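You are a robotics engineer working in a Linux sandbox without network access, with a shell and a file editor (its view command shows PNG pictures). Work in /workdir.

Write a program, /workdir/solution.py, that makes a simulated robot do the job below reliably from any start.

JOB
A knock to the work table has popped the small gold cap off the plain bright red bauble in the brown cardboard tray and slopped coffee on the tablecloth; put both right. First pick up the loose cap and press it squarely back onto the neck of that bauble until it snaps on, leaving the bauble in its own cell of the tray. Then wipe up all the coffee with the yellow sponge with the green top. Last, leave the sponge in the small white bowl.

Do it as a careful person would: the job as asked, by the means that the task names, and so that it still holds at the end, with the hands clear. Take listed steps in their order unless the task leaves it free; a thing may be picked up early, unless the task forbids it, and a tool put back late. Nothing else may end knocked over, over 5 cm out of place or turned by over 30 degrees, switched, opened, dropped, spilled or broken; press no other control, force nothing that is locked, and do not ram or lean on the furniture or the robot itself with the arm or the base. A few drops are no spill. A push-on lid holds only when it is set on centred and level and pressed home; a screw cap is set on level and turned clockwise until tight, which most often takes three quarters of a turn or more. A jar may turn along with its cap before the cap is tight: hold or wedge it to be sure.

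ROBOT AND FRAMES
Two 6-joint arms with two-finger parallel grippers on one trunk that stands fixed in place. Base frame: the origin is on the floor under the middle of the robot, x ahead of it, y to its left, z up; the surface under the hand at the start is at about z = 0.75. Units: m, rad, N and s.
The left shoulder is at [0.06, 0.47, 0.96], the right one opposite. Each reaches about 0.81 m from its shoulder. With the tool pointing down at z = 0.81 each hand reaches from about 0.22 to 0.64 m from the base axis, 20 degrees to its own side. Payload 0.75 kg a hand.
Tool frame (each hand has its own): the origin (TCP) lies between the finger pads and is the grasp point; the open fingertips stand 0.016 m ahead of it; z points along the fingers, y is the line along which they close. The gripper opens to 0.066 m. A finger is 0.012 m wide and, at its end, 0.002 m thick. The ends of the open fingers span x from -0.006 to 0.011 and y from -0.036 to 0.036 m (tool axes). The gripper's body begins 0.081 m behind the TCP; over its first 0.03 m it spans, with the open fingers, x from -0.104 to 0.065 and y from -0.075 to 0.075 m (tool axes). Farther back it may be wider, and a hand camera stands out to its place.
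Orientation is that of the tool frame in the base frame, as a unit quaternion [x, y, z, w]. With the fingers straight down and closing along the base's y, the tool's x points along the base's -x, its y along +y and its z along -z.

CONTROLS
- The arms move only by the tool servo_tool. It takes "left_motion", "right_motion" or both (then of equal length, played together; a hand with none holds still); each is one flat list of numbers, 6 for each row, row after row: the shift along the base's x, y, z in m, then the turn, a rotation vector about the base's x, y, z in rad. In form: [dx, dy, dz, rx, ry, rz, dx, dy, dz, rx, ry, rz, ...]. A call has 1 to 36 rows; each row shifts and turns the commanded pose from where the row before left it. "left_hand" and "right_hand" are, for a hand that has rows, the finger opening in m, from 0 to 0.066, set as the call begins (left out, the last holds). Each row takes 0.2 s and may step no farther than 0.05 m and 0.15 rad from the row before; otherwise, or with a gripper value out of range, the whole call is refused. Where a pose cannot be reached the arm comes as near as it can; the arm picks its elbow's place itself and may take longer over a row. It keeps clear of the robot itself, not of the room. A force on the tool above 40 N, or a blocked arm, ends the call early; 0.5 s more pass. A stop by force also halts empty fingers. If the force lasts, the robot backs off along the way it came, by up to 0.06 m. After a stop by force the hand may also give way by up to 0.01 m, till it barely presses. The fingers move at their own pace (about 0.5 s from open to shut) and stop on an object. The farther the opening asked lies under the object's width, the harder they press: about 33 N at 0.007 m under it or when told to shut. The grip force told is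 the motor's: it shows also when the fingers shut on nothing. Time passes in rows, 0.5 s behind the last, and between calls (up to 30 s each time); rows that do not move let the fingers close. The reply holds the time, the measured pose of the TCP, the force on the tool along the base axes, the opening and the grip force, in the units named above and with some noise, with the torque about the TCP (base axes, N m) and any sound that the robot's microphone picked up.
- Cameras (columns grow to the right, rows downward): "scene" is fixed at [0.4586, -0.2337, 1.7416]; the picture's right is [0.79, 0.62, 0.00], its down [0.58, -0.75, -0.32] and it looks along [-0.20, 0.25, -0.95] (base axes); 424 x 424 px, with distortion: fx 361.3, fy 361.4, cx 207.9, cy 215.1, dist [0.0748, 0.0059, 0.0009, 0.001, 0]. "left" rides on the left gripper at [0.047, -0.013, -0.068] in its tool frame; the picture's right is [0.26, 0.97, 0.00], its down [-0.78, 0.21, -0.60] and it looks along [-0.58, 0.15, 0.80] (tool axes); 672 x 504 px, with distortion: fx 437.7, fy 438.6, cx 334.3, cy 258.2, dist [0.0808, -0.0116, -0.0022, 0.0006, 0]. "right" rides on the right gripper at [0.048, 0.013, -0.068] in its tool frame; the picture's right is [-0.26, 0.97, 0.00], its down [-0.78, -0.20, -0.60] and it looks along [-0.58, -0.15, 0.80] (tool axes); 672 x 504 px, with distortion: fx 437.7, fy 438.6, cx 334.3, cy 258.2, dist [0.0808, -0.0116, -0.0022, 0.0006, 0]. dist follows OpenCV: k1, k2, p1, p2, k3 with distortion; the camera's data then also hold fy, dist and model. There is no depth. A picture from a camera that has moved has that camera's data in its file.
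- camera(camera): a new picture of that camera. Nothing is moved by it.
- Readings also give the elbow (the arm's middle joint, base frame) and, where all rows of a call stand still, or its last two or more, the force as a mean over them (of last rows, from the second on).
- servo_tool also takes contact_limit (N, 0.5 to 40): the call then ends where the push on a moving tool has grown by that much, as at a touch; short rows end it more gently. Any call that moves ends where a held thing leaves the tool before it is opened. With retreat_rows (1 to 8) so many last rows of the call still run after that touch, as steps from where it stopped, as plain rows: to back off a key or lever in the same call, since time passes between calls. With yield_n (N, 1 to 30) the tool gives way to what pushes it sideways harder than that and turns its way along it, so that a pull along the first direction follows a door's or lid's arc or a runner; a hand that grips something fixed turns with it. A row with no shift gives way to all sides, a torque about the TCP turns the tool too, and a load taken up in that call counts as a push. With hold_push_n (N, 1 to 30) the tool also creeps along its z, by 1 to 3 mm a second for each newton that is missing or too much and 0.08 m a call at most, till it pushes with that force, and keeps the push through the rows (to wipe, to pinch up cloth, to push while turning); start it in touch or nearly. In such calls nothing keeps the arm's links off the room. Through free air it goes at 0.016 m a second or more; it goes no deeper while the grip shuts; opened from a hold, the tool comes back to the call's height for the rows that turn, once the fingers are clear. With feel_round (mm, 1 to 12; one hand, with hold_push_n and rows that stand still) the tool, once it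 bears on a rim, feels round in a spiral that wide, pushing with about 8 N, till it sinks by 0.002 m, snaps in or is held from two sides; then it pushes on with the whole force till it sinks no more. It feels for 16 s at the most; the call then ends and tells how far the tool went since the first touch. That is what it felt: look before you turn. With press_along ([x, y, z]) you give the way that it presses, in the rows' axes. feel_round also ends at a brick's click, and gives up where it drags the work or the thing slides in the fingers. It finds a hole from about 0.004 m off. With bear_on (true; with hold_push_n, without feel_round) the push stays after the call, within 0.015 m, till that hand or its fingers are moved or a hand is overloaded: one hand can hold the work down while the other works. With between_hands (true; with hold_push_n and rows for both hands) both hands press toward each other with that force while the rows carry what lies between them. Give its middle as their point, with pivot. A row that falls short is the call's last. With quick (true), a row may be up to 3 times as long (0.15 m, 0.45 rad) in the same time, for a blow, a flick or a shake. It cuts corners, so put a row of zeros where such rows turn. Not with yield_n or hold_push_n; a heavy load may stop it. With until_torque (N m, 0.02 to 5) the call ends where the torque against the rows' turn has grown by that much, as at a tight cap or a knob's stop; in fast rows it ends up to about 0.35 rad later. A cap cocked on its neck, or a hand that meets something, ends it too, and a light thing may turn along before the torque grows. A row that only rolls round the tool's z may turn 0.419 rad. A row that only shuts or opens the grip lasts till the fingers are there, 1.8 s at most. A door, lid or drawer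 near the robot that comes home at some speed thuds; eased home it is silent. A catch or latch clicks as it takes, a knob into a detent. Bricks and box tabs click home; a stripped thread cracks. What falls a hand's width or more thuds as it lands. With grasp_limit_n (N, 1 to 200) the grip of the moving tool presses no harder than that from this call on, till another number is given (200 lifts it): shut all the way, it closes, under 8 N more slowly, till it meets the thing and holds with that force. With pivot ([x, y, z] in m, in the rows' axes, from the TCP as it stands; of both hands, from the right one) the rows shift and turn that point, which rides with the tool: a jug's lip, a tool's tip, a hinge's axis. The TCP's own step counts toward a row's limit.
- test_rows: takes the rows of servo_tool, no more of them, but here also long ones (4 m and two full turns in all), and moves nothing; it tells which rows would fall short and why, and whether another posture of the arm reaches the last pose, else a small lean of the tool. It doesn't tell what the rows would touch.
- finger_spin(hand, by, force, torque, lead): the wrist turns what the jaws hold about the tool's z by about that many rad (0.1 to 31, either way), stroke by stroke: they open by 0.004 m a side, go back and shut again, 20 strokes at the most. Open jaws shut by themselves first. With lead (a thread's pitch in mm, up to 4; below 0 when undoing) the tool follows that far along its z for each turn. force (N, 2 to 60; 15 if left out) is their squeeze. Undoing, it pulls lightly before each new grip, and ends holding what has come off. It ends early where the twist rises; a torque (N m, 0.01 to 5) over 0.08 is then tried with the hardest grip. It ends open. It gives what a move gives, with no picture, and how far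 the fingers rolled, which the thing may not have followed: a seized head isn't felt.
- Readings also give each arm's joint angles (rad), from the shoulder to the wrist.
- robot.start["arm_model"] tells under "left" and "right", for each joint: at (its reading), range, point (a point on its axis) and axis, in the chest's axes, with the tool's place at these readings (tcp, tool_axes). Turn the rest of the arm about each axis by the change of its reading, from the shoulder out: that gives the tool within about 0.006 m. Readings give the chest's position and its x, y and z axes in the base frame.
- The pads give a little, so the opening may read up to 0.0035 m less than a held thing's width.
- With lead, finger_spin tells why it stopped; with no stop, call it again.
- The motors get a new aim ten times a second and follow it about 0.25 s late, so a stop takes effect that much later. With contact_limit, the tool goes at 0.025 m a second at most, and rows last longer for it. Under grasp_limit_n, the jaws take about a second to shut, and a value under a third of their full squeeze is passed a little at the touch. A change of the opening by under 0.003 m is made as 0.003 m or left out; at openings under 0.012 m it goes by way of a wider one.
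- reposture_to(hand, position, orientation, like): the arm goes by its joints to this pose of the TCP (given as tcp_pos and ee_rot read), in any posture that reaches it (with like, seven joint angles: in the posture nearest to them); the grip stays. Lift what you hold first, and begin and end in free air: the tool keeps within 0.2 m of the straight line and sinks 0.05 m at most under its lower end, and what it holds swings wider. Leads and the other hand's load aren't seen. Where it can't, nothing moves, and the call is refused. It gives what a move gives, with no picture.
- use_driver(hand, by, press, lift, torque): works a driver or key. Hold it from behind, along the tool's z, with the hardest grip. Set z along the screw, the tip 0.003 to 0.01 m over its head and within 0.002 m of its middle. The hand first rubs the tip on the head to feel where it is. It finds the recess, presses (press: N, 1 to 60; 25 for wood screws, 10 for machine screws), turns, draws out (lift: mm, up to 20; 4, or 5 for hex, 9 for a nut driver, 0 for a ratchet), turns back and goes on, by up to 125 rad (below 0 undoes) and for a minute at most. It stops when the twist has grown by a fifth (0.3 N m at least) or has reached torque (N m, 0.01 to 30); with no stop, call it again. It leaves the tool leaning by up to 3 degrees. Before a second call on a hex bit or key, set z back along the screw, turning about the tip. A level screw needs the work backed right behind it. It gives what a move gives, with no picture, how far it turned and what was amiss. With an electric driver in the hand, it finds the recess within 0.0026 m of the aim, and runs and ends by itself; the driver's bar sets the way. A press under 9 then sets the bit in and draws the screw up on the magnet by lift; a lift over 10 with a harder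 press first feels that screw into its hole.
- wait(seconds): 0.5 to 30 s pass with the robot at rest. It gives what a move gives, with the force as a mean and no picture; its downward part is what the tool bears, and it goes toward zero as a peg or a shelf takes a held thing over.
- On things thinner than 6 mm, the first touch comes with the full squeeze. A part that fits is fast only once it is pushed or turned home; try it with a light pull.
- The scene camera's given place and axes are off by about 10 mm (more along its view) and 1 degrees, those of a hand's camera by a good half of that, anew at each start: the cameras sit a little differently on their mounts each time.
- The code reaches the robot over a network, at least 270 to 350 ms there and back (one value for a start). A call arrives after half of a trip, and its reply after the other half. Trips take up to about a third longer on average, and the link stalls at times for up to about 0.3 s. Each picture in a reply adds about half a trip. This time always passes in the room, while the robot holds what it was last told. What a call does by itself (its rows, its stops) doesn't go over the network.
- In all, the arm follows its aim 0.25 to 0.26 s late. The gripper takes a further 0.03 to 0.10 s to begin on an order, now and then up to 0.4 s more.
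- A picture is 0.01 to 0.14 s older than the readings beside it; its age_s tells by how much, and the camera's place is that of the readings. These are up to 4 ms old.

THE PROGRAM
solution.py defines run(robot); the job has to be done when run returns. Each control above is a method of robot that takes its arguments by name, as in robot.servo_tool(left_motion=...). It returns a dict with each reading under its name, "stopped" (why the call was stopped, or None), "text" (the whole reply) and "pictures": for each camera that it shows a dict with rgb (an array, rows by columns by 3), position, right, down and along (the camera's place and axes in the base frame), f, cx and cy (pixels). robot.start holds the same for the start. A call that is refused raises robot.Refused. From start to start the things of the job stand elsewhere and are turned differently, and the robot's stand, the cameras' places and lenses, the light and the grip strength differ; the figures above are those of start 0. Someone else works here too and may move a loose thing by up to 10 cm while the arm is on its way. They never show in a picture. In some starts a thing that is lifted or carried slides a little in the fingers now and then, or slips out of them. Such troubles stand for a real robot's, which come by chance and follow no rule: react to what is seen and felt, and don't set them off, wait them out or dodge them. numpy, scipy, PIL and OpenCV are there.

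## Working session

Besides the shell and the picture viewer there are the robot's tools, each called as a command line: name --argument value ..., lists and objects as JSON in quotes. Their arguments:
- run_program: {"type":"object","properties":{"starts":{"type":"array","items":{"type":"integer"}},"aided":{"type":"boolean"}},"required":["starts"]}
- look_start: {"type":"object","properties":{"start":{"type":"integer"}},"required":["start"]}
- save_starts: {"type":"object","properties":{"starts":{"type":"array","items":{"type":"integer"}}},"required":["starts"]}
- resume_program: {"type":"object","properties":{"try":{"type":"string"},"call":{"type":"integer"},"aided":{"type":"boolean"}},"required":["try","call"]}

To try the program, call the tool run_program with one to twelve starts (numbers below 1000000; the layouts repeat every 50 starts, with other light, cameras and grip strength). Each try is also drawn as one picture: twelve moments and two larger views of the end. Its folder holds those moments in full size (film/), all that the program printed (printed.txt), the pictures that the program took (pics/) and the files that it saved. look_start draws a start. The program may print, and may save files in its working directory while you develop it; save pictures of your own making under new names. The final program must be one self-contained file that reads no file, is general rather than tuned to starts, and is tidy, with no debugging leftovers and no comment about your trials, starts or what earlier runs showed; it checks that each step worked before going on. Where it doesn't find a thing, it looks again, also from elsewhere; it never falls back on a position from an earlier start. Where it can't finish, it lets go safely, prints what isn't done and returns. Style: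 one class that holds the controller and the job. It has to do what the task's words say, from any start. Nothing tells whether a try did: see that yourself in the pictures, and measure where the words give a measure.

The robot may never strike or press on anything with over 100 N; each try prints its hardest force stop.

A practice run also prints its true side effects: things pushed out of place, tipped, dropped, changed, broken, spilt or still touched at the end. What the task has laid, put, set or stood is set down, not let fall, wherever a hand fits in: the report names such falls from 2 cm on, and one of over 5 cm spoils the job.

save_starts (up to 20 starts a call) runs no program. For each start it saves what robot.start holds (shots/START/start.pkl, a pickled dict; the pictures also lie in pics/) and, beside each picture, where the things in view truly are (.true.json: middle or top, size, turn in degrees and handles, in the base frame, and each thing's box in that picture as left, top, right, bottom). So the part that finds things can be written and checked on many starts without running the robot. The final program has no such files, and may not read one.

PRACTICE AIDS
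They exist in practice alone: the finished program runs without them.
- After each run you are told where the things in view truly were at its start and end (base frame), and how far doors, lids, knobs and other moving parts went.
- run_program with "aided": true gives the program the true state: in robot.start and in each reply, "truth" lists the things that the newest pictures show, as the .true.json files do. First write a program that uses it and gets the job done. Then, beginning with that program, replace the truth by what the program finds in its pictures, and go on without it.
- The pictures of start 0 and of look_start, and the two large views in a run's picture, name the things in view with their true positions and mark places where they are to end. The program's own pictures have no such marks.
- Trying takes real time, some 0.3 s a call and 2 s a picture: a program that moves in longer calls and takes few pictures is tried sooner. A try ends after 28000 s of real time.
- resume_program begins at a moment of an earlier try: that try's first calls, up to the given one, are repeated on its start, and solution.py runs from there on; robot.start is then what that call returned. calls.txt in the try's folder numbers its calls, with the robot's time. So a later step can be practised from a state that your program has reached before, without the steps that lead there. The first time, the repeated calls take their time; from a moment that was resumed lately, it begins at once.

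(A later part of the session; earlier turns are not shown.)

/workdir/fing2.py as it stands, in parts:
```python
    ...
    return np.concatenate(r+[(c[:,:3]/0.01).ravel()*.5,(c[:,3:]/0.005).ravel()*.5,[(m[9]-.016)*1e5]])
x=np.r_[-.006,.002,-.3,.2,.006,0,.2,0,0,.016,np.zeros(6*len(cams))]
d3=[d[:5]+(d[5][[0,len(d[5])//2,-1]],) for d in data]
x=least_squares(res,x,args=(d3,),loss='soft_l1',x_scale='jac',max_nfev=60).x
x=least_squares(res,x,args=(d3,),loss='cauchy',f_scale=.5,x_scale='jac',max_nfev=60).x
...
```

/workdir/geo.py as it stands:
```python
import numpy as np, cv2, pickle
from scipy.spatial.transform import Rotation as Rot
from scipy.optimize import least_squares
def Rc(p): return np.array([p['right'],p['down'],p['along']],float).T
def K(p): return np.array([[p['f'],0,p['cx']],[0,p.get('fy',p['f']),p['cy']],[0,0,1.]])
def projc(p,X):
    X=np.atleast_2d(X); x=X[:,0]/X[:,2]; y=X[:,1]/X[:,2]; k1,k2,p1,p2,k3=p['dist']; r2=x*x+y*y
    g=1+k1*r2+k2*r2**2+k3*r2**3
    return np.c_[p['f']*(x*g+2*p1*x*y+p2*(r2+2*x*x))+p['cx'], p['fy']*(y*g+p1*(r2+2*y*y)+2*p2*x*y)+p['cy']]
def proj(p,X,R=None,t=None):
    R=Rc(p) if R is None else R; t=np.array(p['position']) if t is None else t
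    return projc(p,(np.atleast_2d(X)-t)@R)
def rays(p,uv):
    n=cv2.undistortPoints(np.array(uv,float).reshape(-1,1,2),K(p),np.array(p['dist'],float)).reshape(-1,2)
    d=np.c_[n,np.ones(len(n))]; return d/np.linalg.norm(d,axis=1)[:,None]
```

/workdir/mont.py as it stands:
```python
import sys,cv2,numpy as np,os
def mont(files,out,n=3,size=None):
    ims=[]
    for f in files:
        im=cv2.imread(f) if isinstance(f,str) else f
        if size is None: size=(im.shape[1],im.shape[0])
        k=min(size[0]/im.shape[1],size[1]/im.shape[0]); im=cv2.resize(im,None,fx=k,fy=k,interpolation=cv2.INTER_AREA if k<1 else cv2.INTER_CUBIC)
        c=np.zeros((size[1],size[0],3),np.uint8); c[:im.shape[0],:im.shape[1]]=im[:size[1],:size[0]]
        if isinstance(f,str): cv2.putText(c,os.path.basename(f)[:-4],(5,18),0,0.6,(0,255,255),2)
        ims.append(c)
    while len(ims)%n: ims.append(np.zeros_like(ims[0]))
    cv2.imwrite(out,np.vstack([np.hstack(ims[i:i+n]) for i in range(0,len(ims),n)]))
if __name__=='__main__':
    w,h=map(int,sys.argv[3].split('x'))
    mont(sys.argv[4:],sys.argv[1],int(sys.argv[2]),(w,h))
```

```bash
cd /workdir; sed -i 's/^x=np.r_\[-.006,.002,-.3,.2,.006,0,.2,0,0,.016/x=np.r_[.009,.002,.2,.3,-.0013,0,-.36,0.1,0,.016/; s/max_nfev=60/max_nfev=25/g' fing2.py; time python3 fing2.py | cut -c1-170
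```

```text
[ 8.43  2.04  0.21  0.43 -1.27 -0.13 -0.36  0.1  -0.09 16.  ]
('runs/006_start0', 'left') [ 0.45  0.01 -0.19] [-4.83  4.25  9.09] [0.2, 0.1, 0.2, 0.0, 0.1, 0.1, 0.0, 0.1, 0.2, 0.1, 0.2, 0.1]
('runs/006_start0', 'right') [0.62 0.19 0.05] [-3.93 -1.3  -1.95] [0.1, 0.1, 0.1, 9.7, 0.2, 0.1, 0.1, 0.1, 0.1, 0.2, 14.7, 26.3, 0.1, 0.1]
('runs/006_start1', 'left') [-0.09  0.3  -0.51] [ 2.21 -1.55 -0.05] [0.1, 0.1, 0.1, 0.1, 0.1, 0.0, 0.1, 0.1, 0.0, 0.1, 0.2, 0.3, 0.2, 0.1]
('runs/006_start1', 'right') [-0.2  -0.14  0.29] [ 3.87 -2.36 -6.17] [0.1, 0.0, 0.1, 0.2, 0.1, 0.1, 0.0, 0.1, 0.2, 0.1, 0.1, 0.5, 0.2, 0.1]
('runs/006_start11', 'left') [-0.76 -1.06  0.06] [ 7.79 -4.21 -8.47] [0.1, 0.2, 0.1, 0.1, 0.1, 0.3, 0.2, 0.2, 0.2, 0.1, 0.1]
('runs/006_start11', 'right') [ 0.1  -0.05  0.21] [-4.39 -3.06  7.28] [0.1, 0.1, 0.1, 0.3, 0.2, 0.1, 0.3, 0.3, 0.0, 0.3, 0.3, 0.1, 0.1]
('runs/006_start12', 'left') [-0.43  0.19 -0.19] [ 1.4  -1.54  8.27] [0.1, 0.0, 0.0, 0.2, 11.1, 0.1, 0.1, 0.1, 0.1]
('runs/006_start12', 'right') [-0.3  -0.88 -0.3 ] [-0.04 -1.8  -4.  ] [0.1, 0.0, 0.1, 0.2, 0.1, 0.1, 0.1, 0.1, 0.1, 0.0, 0.5, 0.1, 0.1]
('runs/006_start19', 'left') [-0.43  0.09 -0.33] [-2.85 -1.19  5.8 ] [0.1, 0.1, 0.2, 0.0, 0.0, 0.2, 0.1, 0.1, 0.2, 0.1, 0.1]
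('runs/006_start19', 'right') [ 0.1  -0.24  0.13] [ 1.92  1.54 -1.12] [0.1, 0.2, 0.1, 0.1, 0.1, 0.0, 0.0, 0.2, 0.2, 0.3, 0.2, 0.3, 0.2, 0.4]
('runs/006_start2', 'left') [0.14 0.21 0.58] [-4.36 -2.03 -2.18] [0.2, 0.1, 0.0, 0.1, 0.2, 0.1, 0.1, 0.2, 0.1, 0.1, 0.1]
('runs/006_start2', 'right') [0.11 0.07 0.16] [1.12 0.55 4.3 ] [0.1, 0.1, 0.1, 0.1, 0.1, 0.1, 0.1, 0.1]
('runs/006_start4', 'left') [ 0.26  0.24 -0.76] [12.12 -2.02  1.03] [0.1, 0.1, 0.1, 0.1, 0.2, 0.2, 0.3, 0.1, 0.1, 0.1, 0.2]
('runs/006_start4', 'right') [ 0.3  -0.16  0.12] [-8.47 -6.81  6.56] [0.2, 0.0, 0.2, 0.1, 0.1, 0.1, 0.2, 0.1, 0.1, 0.1, 0.1, 0.1, 11.2]
('runs/006_start7', 'left') [-0.01 -0.16 -0.2 ] [0.29 2.32 8.45] [0.2, 0.1, 0.1, 0.3, 0.1, 0.1, 0.1, 0.1, 0.1, 0.1, 0.1]
('runs/006_start7', 'right') [ 0.21  0.18 -0.2 ] [1.86 2.72 0.69] [0.1, 0.1, 0.1, 0.1, 0.1, 0.2, 0.1, 12.0, 0.2, 0.0, 0.3]
[ 0.05 -1.32 -1.16  0.23 -1.03  1.72] [6.04 6.54 5.59 4.96 2.68 5.36]
array([ 0.00843,  0.00204,  0.20582,  0.43269, -0.00127, -0.00013, -0.36234,  0.10186, -0.00009,  0.016  ])
real	0m21.281s
user	0m23.868s
sys	0m0.140s
```

```bash
cd /workdir
python3 - <<'E'
import pickle,numpy as np,glob
from geo import *
from mont import mont
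ims=[];ims2=[];ims3=[]
for run in sorted(glob.glob('runs/006_*'))[:6]:
    out=pickle.load(open(run+'/out.pkl','rb'))
    for o,lst,r in ((out[10],ims,50),(out[8],ims2,105),(out[8],ims3,50)):
        im=o[2]['rgb'].astype(float)
        if lst is ims: m=((im[...,0]-im[...,2])>70)&(im[...,1]>120)
        else: m=(im[...,0]>2.2*im[...,1]+10)
        m=cv2.morphologyEx(m.astype(np.uint8),cv2.MORPH_CLOSE,np.ones((7,7),np.uint8)); m[:,:260]=0; m[300:]=0
        n,l,s,c=cv2.connectedComponentsWithStats(m); i=1+s[1:,4].argmax(); x,y=c[i].astype(int)
        if lst is ims3: y+=50
        big=cv2.copyMakeBorder(o[2]['rgb'][...,::-1].copy(),120,120,120,120,0)
        cr=cv2.resize(big[y+120-r:y+120+r,x+120-r:x+120+r],(320,320),interpolation=cv2.INTER_CUBIC)
        if lst is ims3: cr=(255*(cr/255.)**.6).astype(np.uint8)
        lst.append(cr)
mont(ims+ims2+ims3,'tmp/a.png',6)
E
```

```text
(no output)
```

View /workdir/tmp/a.png

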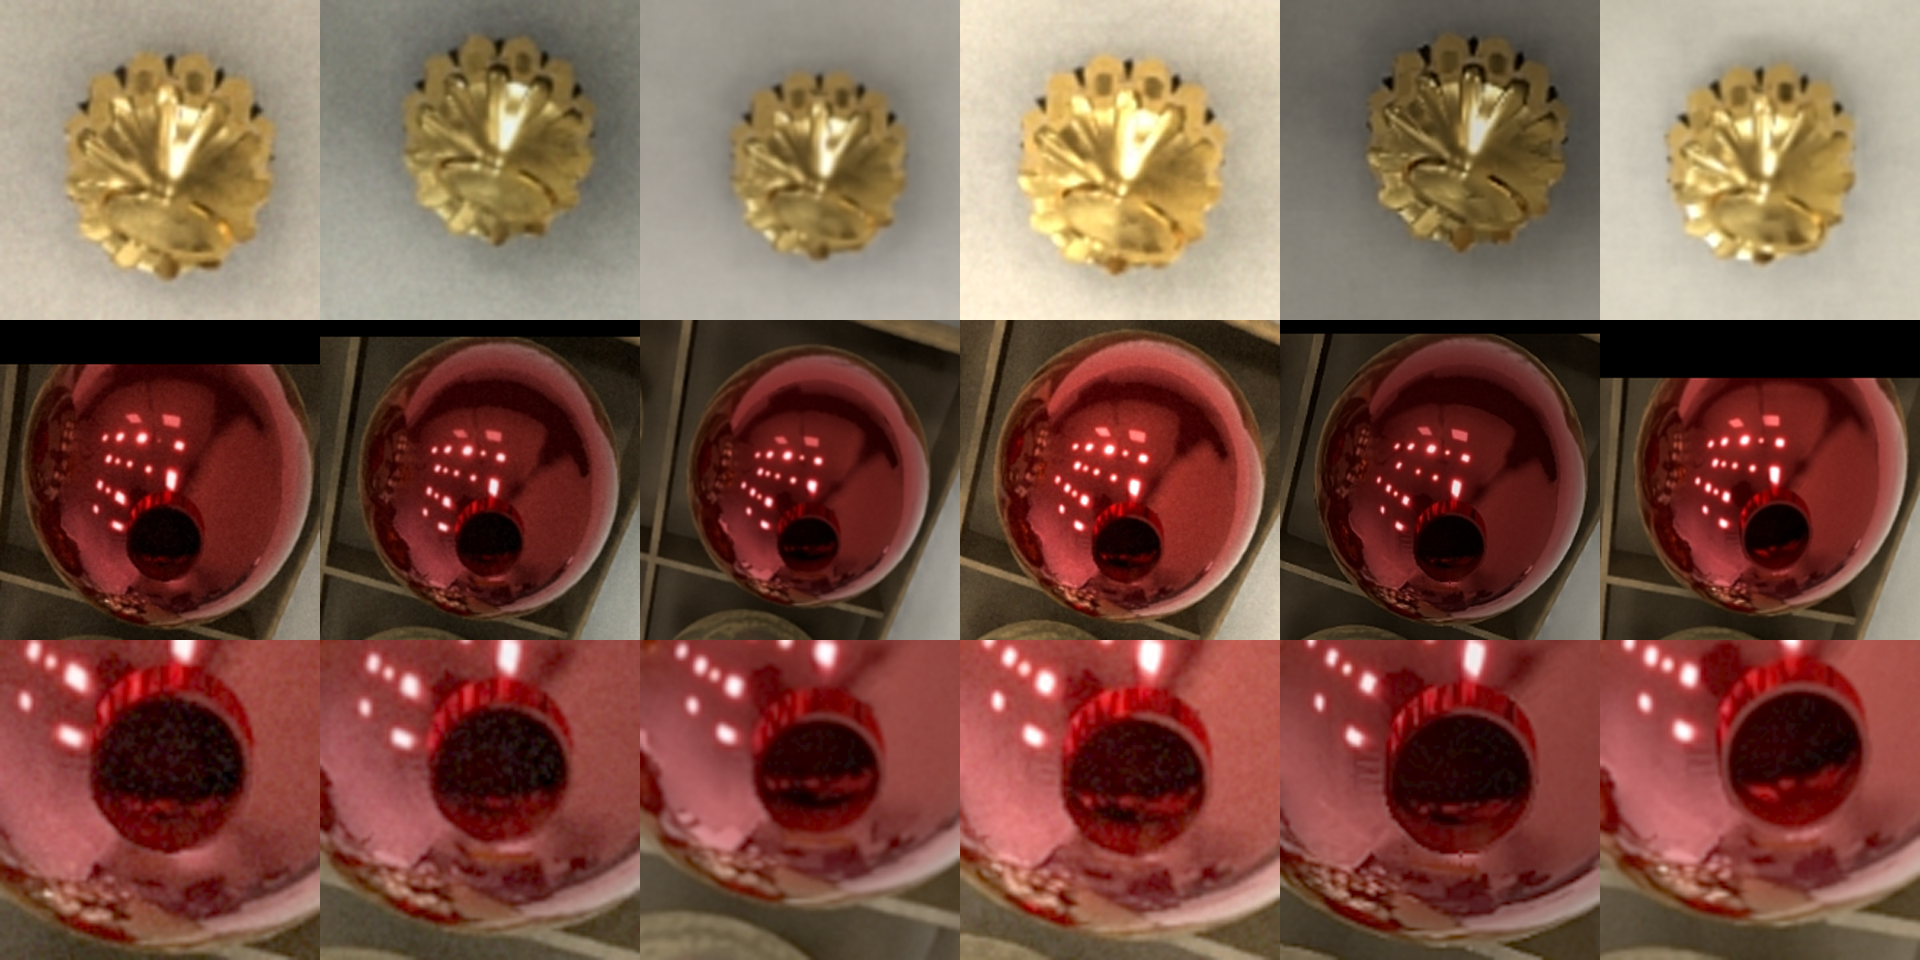

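```bash
cd /workdir; mkdir -p src; cat > src/00_head.py <<'E'
"""Cap the red bauble, wipe up the coffee and leave the sponge in the bowl."""
from types import SimpleNamespace

import cv2
import numpy as np
from scipy.ndimage import gaussian_filter, map_coordinates
from scipy.optimize import least_squares
from scipy.spatial.transform import Rotation

UP = np.array([0.0, 0.0, 1.0])
DOWNWARD = np.diag([-1.0, 1.0, -1.0])
JOINTS = [0, 1, 3, 4, 5, 6]
TABLE_Z = 0.75

# The fingers in the tool frame; y counts outward from a pad's face.
TIP = np.array([0.0036, 0.0, 0.016])
FINGER_EDGES = (
    ((0.0095, 0.0042, 0.0110), (0.0142, 0.0142, -0.0120)),
    ((0.0072, -0.0001, 0.0160), (0.0000, -0.0001, 0.0160)),
    ((-0.0020, 0.0001, 0.0140), (-0.0129, 0.0031, -0.0160)),
)
PLAY = np.array([0.003, 0.015, 0.009, 0.003, 0.005, 0.003])

CAP_RADIUS = 0.008
BALL_RADIUS = 0.030
NECK_RISE = 0.035
BORE_RADIUS = 0.0058


class Job:
    """The controller of both arms and the steps of the job."""

E
cat > src/10_geom.py <<'E'
    # ------------------------------------------------------------ geometry

    @staticmethod
    def turn(vector):
        return Rotation.from_rotvec(vector).as_matrix()

    @staticmethod
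    def turn_of(matrix):
        return Rotation.from_matrix(matrix).as_rotvec()

    @staticmethod
    def unit(vector):
        vector = np.asarray(vector, float)
        return vector / np.maximum(np.linalg.norm(vector, axis=-1, keepdims=True), 1e-12)

    def swing(self, source, goal):
        """The shortest turn that takes one direction to another."""
        source, goal = self.unit(source), self.unit(goal)
        axis = np.cross(source, goal)
        return self.turn(self.unit(axis) * np.arctan2(np.linalg.norm(axis), source @ goal))

    def ring(self, centre, axis, radius, count=48):
        angle = np.linspace(0, 2 * np.pi, count, endpoint=False)
        flat = np.c_[np.cos(angle), np.sin(angle), np.zeros(count)]
        return centre + radius * flat @ self.swing(UP, axis).T

    @staticmethod
    def as_view(picture):
        lens = np.array([[picture["f"], 0, picture["cx"]],
                         [0, picture.get("fy", picture["f"]), picture["cy"]], [0, 0, 1.0]])
        axes = np.array([picture["right"], picture["down"], picture["along"]], float).T
        return SimpleNamespace(rgb=np.asarray(picture["rgb"]), lens=lens,
                               dist=np.array(picture.get("dist", np.zeros(5)), float),
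                               axes=Rotation.from_matrix(axes).as_matrix(),
                               eye=np.array(picture["position"], float))

    @staticmethod
    def pixels(view, points):
        local = (np.asarray(points, float) - view.eye) @ view.axes
        depth = np.maximum(local[..., 2], 1e-3)
        x, y = np.clip(local[..., 0] / depth, -2, 2), np.clip(local[..., 1] / depth, -2, 2)
        k1, k2, p1, p2, k3 = view.dist
        r2 = x * x + y * y
        bounded = np.minimum(r2, 2.0)
        gain = 1 + bounded * (k1 + bounded * (k2 + bounded * k3))
        bent = np.stack([x * gain + 2 * p1 * x * y + p2 * (r2 + 2 * x * x),
                         y * gain + 2 * p2 * x * y + p1 * (r2 + 2 * y * y)], -1)
        return bent * np.diag(view.lens)[:2] + view.lens[:2, 2]

    def rays(self, view, pixels):
        flat = cv2.undistortPoints(np.array(pixels, float).reshape(-1, 1, 2), view.lens, view.dist)[:, 0]
        return self.unit(np.c_[flat, np.ones(len(flat))]) @ view.axes.T

    def on_plane(self, view, pixels, height):
        rays = self.rays(view, pixels)
        return view.eye + rays * (height - view.eye[2]) / np.minimum(rays[:, 2:], -1e-3)

    @staticmethod
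    def sample(image, pixels):
        return map_coordinates(image, [pixels[..., 1], pixels[..., 0]], order=1, mode="nearest")

    @staticmethod
    def in_picture(view, pixels, margin=0):
        rows, columns = view.rgb.shape[:2]
        return np.all((pixels >= margin) & (pixels <= [columns - 1 - margin, rows - 1 - margin]), axis=-1)

    def seek_edges(self, image, pixels, normals, reach):
        """Where the image rises most steeply along each normal, and how steeply."""
        steps = np.arange(-reach - 1.5, reach + 1.51, 0.25)
        profile = self.sample(image, pixels[:, None] + steps[None, :, None] * normals[:, None])
        slope = np.gradient(profile, 0.25, axis=1)
        peak = np.where(np.abs(steps) <= reach, slope, -np.inf).argmax(1)
        steepest = slope[np.arange(len(peak)), peak]
        weight = np.maximum(slope - 0.5 * steepest[:, None], 0) * (np.abs(steps - steps[peak, None]) <= 1.5)
        offset = (weight * steps).sum(1) / np.maximum(weight.sum(1), 1e-9)
        return pixels + offset[:, None] * normals, steepest

    def outward(self, outline):
        """The outward normals of a closed, convex outline."""
        along = np.roll(outline, -1, 0) - np.roll(outline, 1, 0)
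        normals = self.unit(along[:, ::-1] * [1, -1])
        return normals * np.sign(np.sum(normals * (outline - outline.mean(0))))

    @staticmethod
    def blobs(mask, least, gap=3):
        """The connected parts of a mask as lists of pixels, the largest first."""
        kernel = cv2.getStructuringElement(cv2.MORPH_ELLIPSE, (gap, gap))
        joined = cv2.morphologyEx(mask.astype(np.uint8), cv2.MORPH_CLOSE, kernel)
        count, labels, stats, _ = cv2.connectedComponentsWithStats(joined)
        order = sorted(range(1, count), key=lambda i: -stats[i, 4])
        return [np.argwhere(labels == i)[:, ::-1].astype(float) for i in order if stats[i, 4] >= least]

E
cat > src/20_calib.py <<'E'
    # --------------------------------------------------------- calibration

    def finger_edges(self, opening, count=16):
        """Points on the fingers' outlines in the tool frame, and the way that each edge runs."""
        points, ways = [], []
        for side in (-1, 1):
            for (start, end), sense in zip(FINGER_EDGES, (-1, 1, 1)):
                edge = (np.linspace(start, end, count) + [0, opening / 2, 0]) * [1, side, 1]
                points.append(edge)
                ways.append(np.tile(self.unit(edge[-1] - edge[0]) * sense * side, (count, 1)))
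        return np.vstack(points), np.vstack(ways)

    def fit_mount(self, views, axes, eye):
        """The place of a hand camera in its tool frame, from the dark fingers in its pictures."""
        greys = [gaussian_filter(view.rgb.mean(2), 0.7) for view in views]
        edges = [self.finger_edges(view.opening) for view in views]

        def camera(error):
            return SimpleNamespace(lens=views[0].lens, dist=views[0].dist,
                                   axes=self.turn(error[:3]) @ axes, eye=eye + error[3:])

        def outline(error, points, ways):
            spots = self.pixels(camera(error), points)
            along = self.unit(self.pixels(camera(error), points + 1e-4 * ways) - spots)
            return spots, along[:, ::-1] * [-1, 1]

        error = np.zeros(6)
        for step, span, gap in ((0.0015, 13, 5.0), (0.0005, 4, 2.5)):
            shifts = error[3:] + step * (np.indices((2 * span + 1,) * 3).reshape(3, -1).T - span)
            score = -np.sum((shifts / 0.006) ** 2, axis=1) * 0.002
            for grey, (points, ways) in zip(greys, edges):
                shade = gaussian_filter(np.log(np.clip(grey, 45, 110)), gap / 2)
                normals = outline(error, points[::3], ways[::3])[1]
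                spots = self.pixels(camera(np.zeros(6)), points[::3] - shifts[:, None])
                rise = self.sample(shade, spots + gap * normals) - self.sample(shade, spots - gap * normals)
                score += rise.mean(1) / len(views)
            error[3:] = shifts[score.argmax()]
        for reach in (5, 3, 2):
            found = []
            for grey, (points, ways) in zip(greys, edges):
                spots, normals = outline(error, points, ways)
                spots, steep = self.seek_edges(grey, spots, normals, reach)
                keep = steep > 8
                found.append((points[keep], spots[keep], normals[keep]))
            points, spots, normals = (np.vstack(part) for part in zip(*found))

            def misfit(guess):
                off = np.sum((self.pixels(camera(guess), points) - spots) * normals, axis=1)
                return np.r_[off, guess[:3] * 40, guess[3:] * 20]

            error = least_squares(misfit, error, loss="soft_l1", f_scale=0.3, x_scale=0.005).x
        share = np.sum(np.abs(misfit(error)[:-6]) < 0.7) / sum(len(edge[0]) for edge in edges)
        return camera(error).axes, camera(error).eye, share

    def finger_mask(self, view, margin=4):
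        """The pixels that the hand's own fingers may hide."""
        mask = np.zeros(view.rgb.shape[:2], np.uint8)
        corners = []
        for (start, end) in (FINGER_EDGES[0], FINGER_EDGES[2]):
            start, end = np.array(start), np.array(end)
            corners += [start + (end - start) * (z - start[2]) / (end[2] - start[2]) for z in (TIP[2], -0.045)]
        corners += [corners[0] * [1, 0, 1], corners[1] * [1, 0.2, 1], corners[3] + [0, 0.03, 0]]
        corners = np.array(corners)
        corners = np.linspace(corners[:, None], corners[None], 12).reshape(-1, 3)
        for side in (-1, 1):
            points = (corners + [0, view.opening / 2, 0]) * [1, side, 1]
            spots = self.pixels(view, view.tcp + points @ view.tool.T)
            cv2.fillConvexPoly(mask, cv2.convexHull(np.round(spots).astype(np.int32)), 1)
        return cv2.dilate(mask, np.ones((2 * margin + 1,) * 2, np.uint8)) > 0

    def find_vertical(self, view):
        """The true upward direction in the view's frame, from the edges of box-shaped things."""
        grey = cv2.undistort(cv2.cvtColor(view.rgb, cv2.COLOR_RGB2GRAY), view.lens, view.dist)
        hidden = cv2.undistort(self.finger_mask(view, 8).astype(np.uint8), view.lens, view.dist) > 0
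        grey = (255 * np.sqrt(cv2.GaussianBlur(grey, (0, 0), 0.6) / 255.0)).astype(np.uint8)
        lines = cv2.createLineSegmentDetector().detect(grey)[0]
        if lines is None:
            return None
        ends = lines.reshape(-1, 2, 2).astype(float)
        length = np.linalg.norm(ends[:, 1] - ends[:, 0], axis=1)
        keep = (length > 22) & (self.sample(hidden * 1.0, ends.mean(1)) == 0) & self.in_picture(view, ends.mean(1), 5)
        ends, length = ends[keep], length[keep]
        if len(ends) < 8:
            return None
        rays = np.concatenate([(ends - view.lens[:2, 2]) / np.diag(view.lens)[:2], np.ones((len(ends), 2, 1))], 2)
        normals = self.unit(np.cross(rays[:, 0], rays[:, 1])) @ view.axes.T
        middles = self.unit(rays.mean(1)) @ view.axes.T
        noise = np.hypot(0.003, 0.3 / length)

        def misfits(frames):
            lever = np.sqrt(np.maximum(1 - (middles @ frames) ** 2, 0.02))
            return np.min(np.abs(normals @ frames) / lever, axis=-1)

        tilts = np.radians(np.indices((17, 17)).reshape(2, -1).T - 8.0)
        tilts = self.turn(np.c_[tilts, np.zeros(len(tilts))])
        best = []
        for yaw in np.radians(np.arange(90.0)):
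            frames = tilts @ self.turn(UP * yaw)
            score = np.exp(-0.5 * (misfits(frames) / np.hypot(noise, 0.008)) ** 2) @ length
            best.append((score.max(), frames[score.argmax()]))
        frame = max(best, key=lambda item: item[0])[1]
        fit = least_squares(lambda turn: misfits(self.turn(turn) @ frame) / noise, np.zeros(3),
                            loss="arctan", f_scale=1.5, x_scale=0.01)
        frame = self.turn(fit.x) @ frame
        agree = misfits(frame) < 2 * noise
        family = np.argmin(np.abs(normals @ frame), axis=1)
        slopes = (np.cross(frame.T[family], normals) / noise[:, None])[agree]
        doubt = np.sqrt(np.trace(np.linalg.inv(slopes.T @ slopes + np.eye(3))[:2, :2]))
        return SimpleNamespace(up=frame[:, 2], doubt=doubt, lines=ends[agree], others=ends[~agree], frame=frame)

E
cat > src/30_close.py <<'E'
    # ------------------------------------------------------ close-up finders

    @staticmethod
    def colours(view, blur=0.7):
        """Red, green and blue with the white cloth as 1, 1, 1."""
        rgb = gaussian_filter(view.rgb.astype(np.float32), (blur, blur, 0))
        pale = rgb[::4, ::4].reshape(-1, 3)
        pale = pale[pale.min(1) > 0.7 * pale.max(1)]
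        grey = pale.mean(1)
        pale = pale[grey >= np.percentile(grey, 70)]
        return np.moveaxis(rgb / np.maximum(np.median(pale, axis=0), 1), 2, 0)

    def ball_outline(self, view, centre, count=96):
        way = centre - view.eye
        sine = BALL_RADIUS / np.linalg.norm(way)
        return self.pixels(view, self.ring(centre - way * sine ** 2, way, BALL_RADIUS * np.sqrt(1 - sine ** 2), count))

    def find_ball(self, view, guess, leeway, hidden):
        """The middle of the red bauble, from its outline; the red fades just inside that."""
        red, green, blue = self.colours(view, 1.0)
        redness = (red - green) / (red + green + 0.06)
        distance = np.linalg.norm(guess - view.eye)
        seen = np.zeros(red.shape, bool)
        for blob in self.blobs((redness > 0.25) & (blue > 0.6 * green) & ~hidden, 400, 7):
            ray = self.unit(self.rays(view, blob[::7]).mean(0))
            if np.linalg.norm(view.eye + ray * distance - guess) < leeway + 0.02:
                seen[blob[:, 1].astype(int), blob[:, 0].astype(int)] = True
                break
        else:
            return None
        border = cv2.convexHull(blob.astype(np.int32))[:, 0]
        border = np.linspace(border, np.roll(border, 1, 0), 4, endpoint=False).reshape(-1, 2)
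        wide = cv2.dilate(hidden.astype(np.uint8), np.ones((9, 9), np.uint8)) * 1.0
        border = border[(self.sample(wide, border) == 0) & self.in_picture(view, border, 4)]
        if len(border) < 12:
            return None

        def fit(spots, centre, radius, scale):
            rays = self.rays(view, spots)

            def misfit(point):
                return (np.linalg.norm(np.cross(rays, point - view.eye), axis=1) - radius) / scale

            result = least_squares(misfit, centre, loss="cauchy", x_scale=0.001)
            return result.x, np.abs(result.fun) < 2

        centre = fit(border, view.eye + ray * distance, BALL_RADIUS * 0.965, 0.0006)[0]
        shades = [np.log(gaussian_filter(channel, 0.3) + 0.08) for channel in (red, green, blue)]
        rough = centre
        steep = np.sqrt(sum(np.hypot(*np.gradient(shade)) ** 2 for shade in shades))
        return SimpleNamespace(centre=centre, rough=rough, steep=steep)

    def find_bore(self, view, ball, axis, hidden):
        """The middle of the neck's mouth, from the outline of its dark bore."""
        shade = np.log(gaussian_filter(view.rgb[..., 1] * 0.5 + view.rgb[..., 2] * 0.3 + view.rgb[..., 0] * 0.2, 0.7) + 12)
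        free = 1.0 - hidden
        across = self.swing(UP, axis)
        grid = (np.indices((41, 41)).reshape(2, -1).T - 20) * 0.0006
        axes = self.unit(np.c_[grid, np.full(len(grid), NECK_RISE)]) @ across.T
        mouths = ball + NECK_RISE * axes
        circle = self.ring(np.zeros(3), axis, BORE_RADIUS, 24)
        inner = self.pixels(view, mouths[:, None] + 0.8 * circle)
        outer = self.pixels(view, mouths[:, None] + 1.25 * circle)
        rise = np.clip(self.sample(shade, outer) - self.sample(shade, inner), -0.5, 0.7)
        score = np.sum(rise * self.sample(free, outer) * self.sample(free, inner), axis=1)
        mouth = mouths[score.argmax()]
        circle = self.ring(np.zeros(3), axis, BORE_RADIUS, 64)
        for reach in (4, 2, 1.5):
            outline = self.pixels(view, mouth + circle)
            normals = self.outward(outline)
            spots, steep = self.seek_edges(shade, outline, normals, reach)
            keep = (steep > 0.04) & (self.sample(free, spots) == 1) & self.in_picture(view, spots, 2)
            if keep.sum() < 16:
                return None
            fit = least_squares(
                lambda point: np.sum((self.pixels(view, point + circle) - spots) * normals, axis=1)[keep],
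                mouth, loss="soft_l1", f_scale=0.3, x_scale=0.001)
            mouth = fit.x
        return SimpleNamespace(mouth=mouth, share=np.sum(np.abs(fit.fun) < 0.6) / len(circle), spots=spots[keep])

    def gold_blobs(self, view, least):
        red, green, blue = self.colours(view)
        gold = ((red + green) / 2 - blue > 0.27 * red + 0.03) & (green > 0.62 * red) & (green < 1.08 * red)
        return self.blobs(gold, least, 5)

    def blob_as_ball(self, view, blob, radius):
        """The middle of a roundish thing of a known radius, and how round it looks."""
        hull = cv2.convexHull(blob.astype(np.float32))[:, 0]
        rays = self.rays(view, hull)
        facing = self.swing(UP, rays.mean(0))
        flat = rays @ facing
        flat = (flat[:, :2] / flat[:, 2:] * 1000).astype(np.float32)
        moments = cv2.moments(flat)
        area = max(moments["m00"], 1e-6)
        ray = self.unit(facing @ [moments["m10"] / area, moments["m01"] / area, 1000])
        sides = cv2.minAreaRect(flat)[1]
        return view.eye + ray * radius * 1000 / np.sqrt(area / np.pi), min(sides) / max(max(sides), 1e-6)

E
cat > build.sh <<'E'
#!/bin/bash
cd /workdir; cat src/*.py > job.py; if [ -n "$1" ]; then cat job.py $1 > solution.py; fi
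E
chmod +x build.sh; ./build.sh
cat > t1.py <<'E'
import pickle,glob,time,numpy as np,cv2
from job import *
from mont import mont
np.set_printoptions(linewidth=200,suppress=True,precision=2)
J=Job.__new__(Job)
def mk(o,nom,mount=None):
    v=J.as_view(o[2]); v.opening=o[3][o[1]+'_grip_width']; v.tool=v.axes@nom[0].T; v.tcp=v.eye-v.tool@nom[1]
    if mount: v.axes=v.tool@mount[0]; v.eye=v.tcp+v.tool@mount[1]
    return v
def nominal(s,h):
    d=pickle.load(open(f'shots/{s}/start.pkl','rb')); v=J.as_view(d['pictures'][h]); R=Rotation.from_quat(d[h+'_ee_rot']).as_matrix()
    return R.T@v.axes,(v.eye-d[h+'_tcp_pos'])@R
if __name__=='__main__':
  ims=[]
  for run in sorted(glob.glob('runs/006_*')):
    s=int(run.split('start')[1]); out=pickle.load(open(run+'/out.pkl','rb')); nom=nominal(s,'left')
    t0=time.time()
    m=J.fit_mount([mk(out[i],nom) for i in (1,2)],*nom); t1=time.time()
    m2=J.fit_mount([mk(out[i],nom) for i in (9,10)],*nom)
    print(s,'mount',np.degrees(J.turn_of(m[0]@nom[0].T)),(m[1]-nom[1])*1e3,round(m[2],2),'tipdiff',((TIP-m[1])@m[0]-(TIP-m2[1])@m2[0])*1e3,round(m2[2],2),'t %.1f'%(t1-t0))
    red=np.array(out[0][4][0]['centre'])-[0,0,.002]
    for i in (7,8,9,10):
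        v=mk(out[i],nom,m[:2]); t0=time.time(); r=J.find_vertical(v); im=v.rgb[...,::-1].copy()
        txt='  %s'%out[i][0]
        if r: 
            txt+=' up %s doubt %.2f yaw %.1f t%.1f'%(np.degrees(r.up[:2]),np.degrees(r.doubt),(np.degrees(np.arctan2(r.frame[1,0],r.frame[0,0]))+45)%90-45,time.time()-t0)
            for e in r.lines: cv2.line(im,*map(tuple,e.astype(int)),(0,255,0),2)
            for e in r.others: cv2.line(im,*map(tuple,e.astype(int)),(0,0,255),1)
        hid=J.finger_mask(v); im[hid]=im[hid]//2+60
        if i<9:
            b=J.find_ball(v,red,.02,hid); n=J.find_bore(v,b.centre,UP,hid)
            txt+=' ball %s mouth %s axis %s len %.1f sh %.2f'%((b.centre-red)*1e3,(n.mouth-red)*1e3,np.degrees(J.unit(n.mouth-b.centre)[:2]),np.linalg.norm(n.mouth-b.centre)*1e3,n.share)
            cv2.polylines(im,[J.ball_outline(v,b.centre).round().astype(np.int32)],True,(255,255,0))
            for e in n.spots: cv2.circle(im,tuple(e.round().astype(int)),0,(0,255,255))
        else:
            cap=red+[-.084,-.258,-.030]
            c=min((J.blob_as_ball(v,b,.008) for b in J.gold_blobs(v,200)),key=lambda c:np.linalg.norm(c[0]-cap))
            txt+=' cap %s round %.2f'%((c[0]-cap)*1e3,c[1])
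        print(txt); ims.append(im)
  mont(ims[:12],'tmp/a.png',4,(480,360))
E
python3 t1.py
```

```text
0 mount [ 0.49 -0.06 -0.31] [-4.22  4.02  9.41] 0.98 tipdiff [-0.01 -0.01  0.03] 0.94 t 0.4
  red up [ 0.9  -0.16] doubt 0.20 yaw -0.6 t0.3 ball [ 1.2   0.69 -8.64] mouth [-4.37  0.14 47.97] axis [-5.61 -0.55] len 56.9 sh 0.89
  red up [ 0.58 -0.11] doubt 0.26 yaw -0.6 t0.3 ball [ 0.18  0.17 -4.41] mouth [-3.15 -0.4  43.36] axis [-3.98 -0.68] len 47.9 sh 0.78
  cap up [-6.95 -0.09] doubt 0.33 yaw -1.1 t0.1 cap [-2.22  1.71  5.11] round 0.97
  cap up [-7.1   1.43] doubt 0.42 yaw -2.3 t0.1 cap [-3.03  0.9   6.25] round 0.93
1 mount [-0.06  0.27 -0.66] [ 1.56 -1.26  0.38] 1.0 tipdiff [-0.01  0.08 -0.28] 0.93 t 0.3
  red up [-1.64  0.16] doubt 0.24 yaw -1.2 t0.3 ball [ 4.92 -4.51 -6.93] mouth [-2.56 -4.38 50.52] axis [-7.4   0.13] len 57.9 sh 0.98
  red up [-1.65  0.25] doubt 0.31 yaw -1.2 t0.2 ball [ 3.07 -4.4  -5.23] mouth [-2.4  -5.15 43.89] axis [-6.34 -0.86] len 49.4 sh 0.89
  cap up [-7.2   0.95] doubt 0.23 yaw -1.0 t0.2 cap [-2.57 -7.49  1.62] round 0.97
  cap up [-7.32  2.03] doubt 0.42 yaw -2.4 t0.1 cap [-5.66 -7.06  4.58] round 0.95
11 mount [-0.86 -1.01  0.  ] [ 8.39 -4.87 -8.  ] 1.0 tipdiff [ 0.02  0.04 -0.02] 0.93 t 0.3
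  red up [ 0.43 -1.4 ] doubt 0.22 yaw 0.2 t0.3 ball [ 1.89  4.81 -7.56] mouth [-2.11  2.85 43.29] axis [-4.49 -2.2 ] len 51.0 sh 0.95
  red up [-0.03 -1.37] doubt 0.28 yaw 0.1 t0.3 ball [ 1.45  3.37 -5.02] mouth [-2.49  1.22 41.97] axis [-4.79 -2.62] len 47.2 sh 0.73
  cap up [-8.03 -1.76] doubt 0.26 yaw 0.5 t0.1 cap [0.77 4.03 1.24] round 0.97
  cap up [-7.99  0.11] doubt 0.30 yaw -1.8 t0.1 cap [-1.62  1.94  4.97] round 0.93
12 mount [-0.49  0.38 -0.33] [ 1.33 -2.42  8.82] 0.98 tipdiff [ 0.01  0.02 -0.03] 0.95 t 0.4
  red up [-1.29 -2.78] doubt 0.28 yaw -3.7 t0.3 ball [ 4.9   7.23 -6.65] mouth [-1.69  4.54 48.79] axis [-6.76 -2.75] len 55.9 sh 0.95
  red up [-0.89 -2.3 ] doubt 0.27 yaw -4.2 t0.3 ball [ 3.47  4.2  -5.16] mouth [-0.91  1.43 42.22] axis [-5.26 -3.34] len 47.7 sh 0.84
  cap up [-6.49 -1.28] doubt 0.21 yaw -3.7 t0.2 cap [1.98 0.63 7.42] round 0.98
  cap up [-7.18  0.37] doubt 0.32 yaw -5.6 t0.1 cap [-2.17 -1.42  5.28] round 0.95
19 mount [-0.36  0.19 -0.33] [-2.   -0.68  5.79] 0.99 tipdiff [-0.02  0.01 -0.02] 0.93 t 0.3
  red up [-1.04 -2.49] doubt 0.22 yaw -4.0 t0.3 ball [ 5.56  6.77 -5.49] mouth [-1.53  4.13 52.55] axis [-6.94 -2.58] len 58.5 sh 0.91
  red up [-6.96 -2.17] doubt 0.22 yaw -3.8 t0.3 ball [ 4.5   3.65 -4.37] mouth [-0.49  0.62 44.4 ] axis [-5.82 -3.54] len 49.1 sh 0.83
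  cap up [-7.18 -1.21] doubt 0.22 yaw -3.7 t0.2 cap [3.02 1.96 5.94] round 0.99
  cap up [-6.61 -0.09] doubt 0.37 yaw -5.3 t0.1 cap [-1.45 -0.5   6.81] round 0.94
2 mount [0.06 0.2  0.48] [-5.07 -2.31 -2.01] 1.0 tipdiff [-0.01  0.08 -0.2 ] 0.92 t 0.4
  red up [3.58 0.08] doubt 0.22 yaw 4.2 t0.3 ball [-6.37  6.89 -9.13] mouth [-8.22  5.81 43.67] axis [-2.   -1.17] len 52.8 sh 0.92
  red up [ 3.71 -0.22] doubt 0.26 yaw 4.5 t0.2 ball [-4.16  6.97 -5.79] mouth [-3.9   6.53 37.29] axis [ 0.35 -0.59] len 43.1 sh 0.97
  cap up [-6.69 -1.7 ] doubt 0.21 yaw 2.3 t0.1 cap [-3.1  15.02  2.24] round 0.96
  cap up [-6.74 -0.03] doubt 0.31 yaw -0.3 t0.1 cap [-1.41 12.6   4.17] round 0.95
4 mount [ 0.26  0.33 -0.77] [11.59 -2.79  1.06] 0.98 tipdiff [0.02 0.04 0.17] 0.89 t 0.3
  red up [ 1.48 -2.76] doubt 0.32 yaw 2.5 t0.3 ball [ 0.86 11.84 -6.72] mouth [-3.14  8.93 43.83] axis [-4.52 -3.29] len 50.8 sh 0.91
  red up [ 1.21 -2.68] doubt 0.29 yaw 2.2 t0.2 ball [ 0.87  8.08 -4.6 ] mouth [-2.53  5.25 40.8 ] axis [-4.27 -3.56] len 45.6 sh 0.66
  cap up [-6.03 -2.77] doubt 0.27 yaw 2.0 t0.1 cap [ 3.86 11.41  0.49] round 0.97
  cap up [-6.88  0.77] doubt 0.80 yaw 37.3 t0.1 cap [0.36 7.51 4.13] round 0.95
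7 mount [-0.01 -0.27 -0.29] [0.98 2.43 8.86] 0.98 tipdiff [-0.01  0.03  0.01] 0.8 t 0.4
  red up [1.33 1.98] doubt 0.20 yaw 2.5 t0.3 ball [-2.58 -5.67 -5.85] mouth [-7.28 -3.92 48.1 ] axis [-4.97  1.85] len 54.2 sh 0.89
  red up [0.99 1.93] doubt 0.25 yaw 2.9 t0.3 ball [-1.74 -3.52 -4.63] mouth [-3.95 -2.43 39.86] axis [-2.83  1.4 ] len 44.6 sh 0.70
  cap up [-7.6  1.9] doubt 0.24 yaw 1.5 t0.2 cap [-7.06 -1.77  7.06] round 0.96
  cap up [-8.09  3.42] doubt 0.29 yaw 1.0 t0.1 cap [-6.01 -0.5   7.5 ] round 0.95
```

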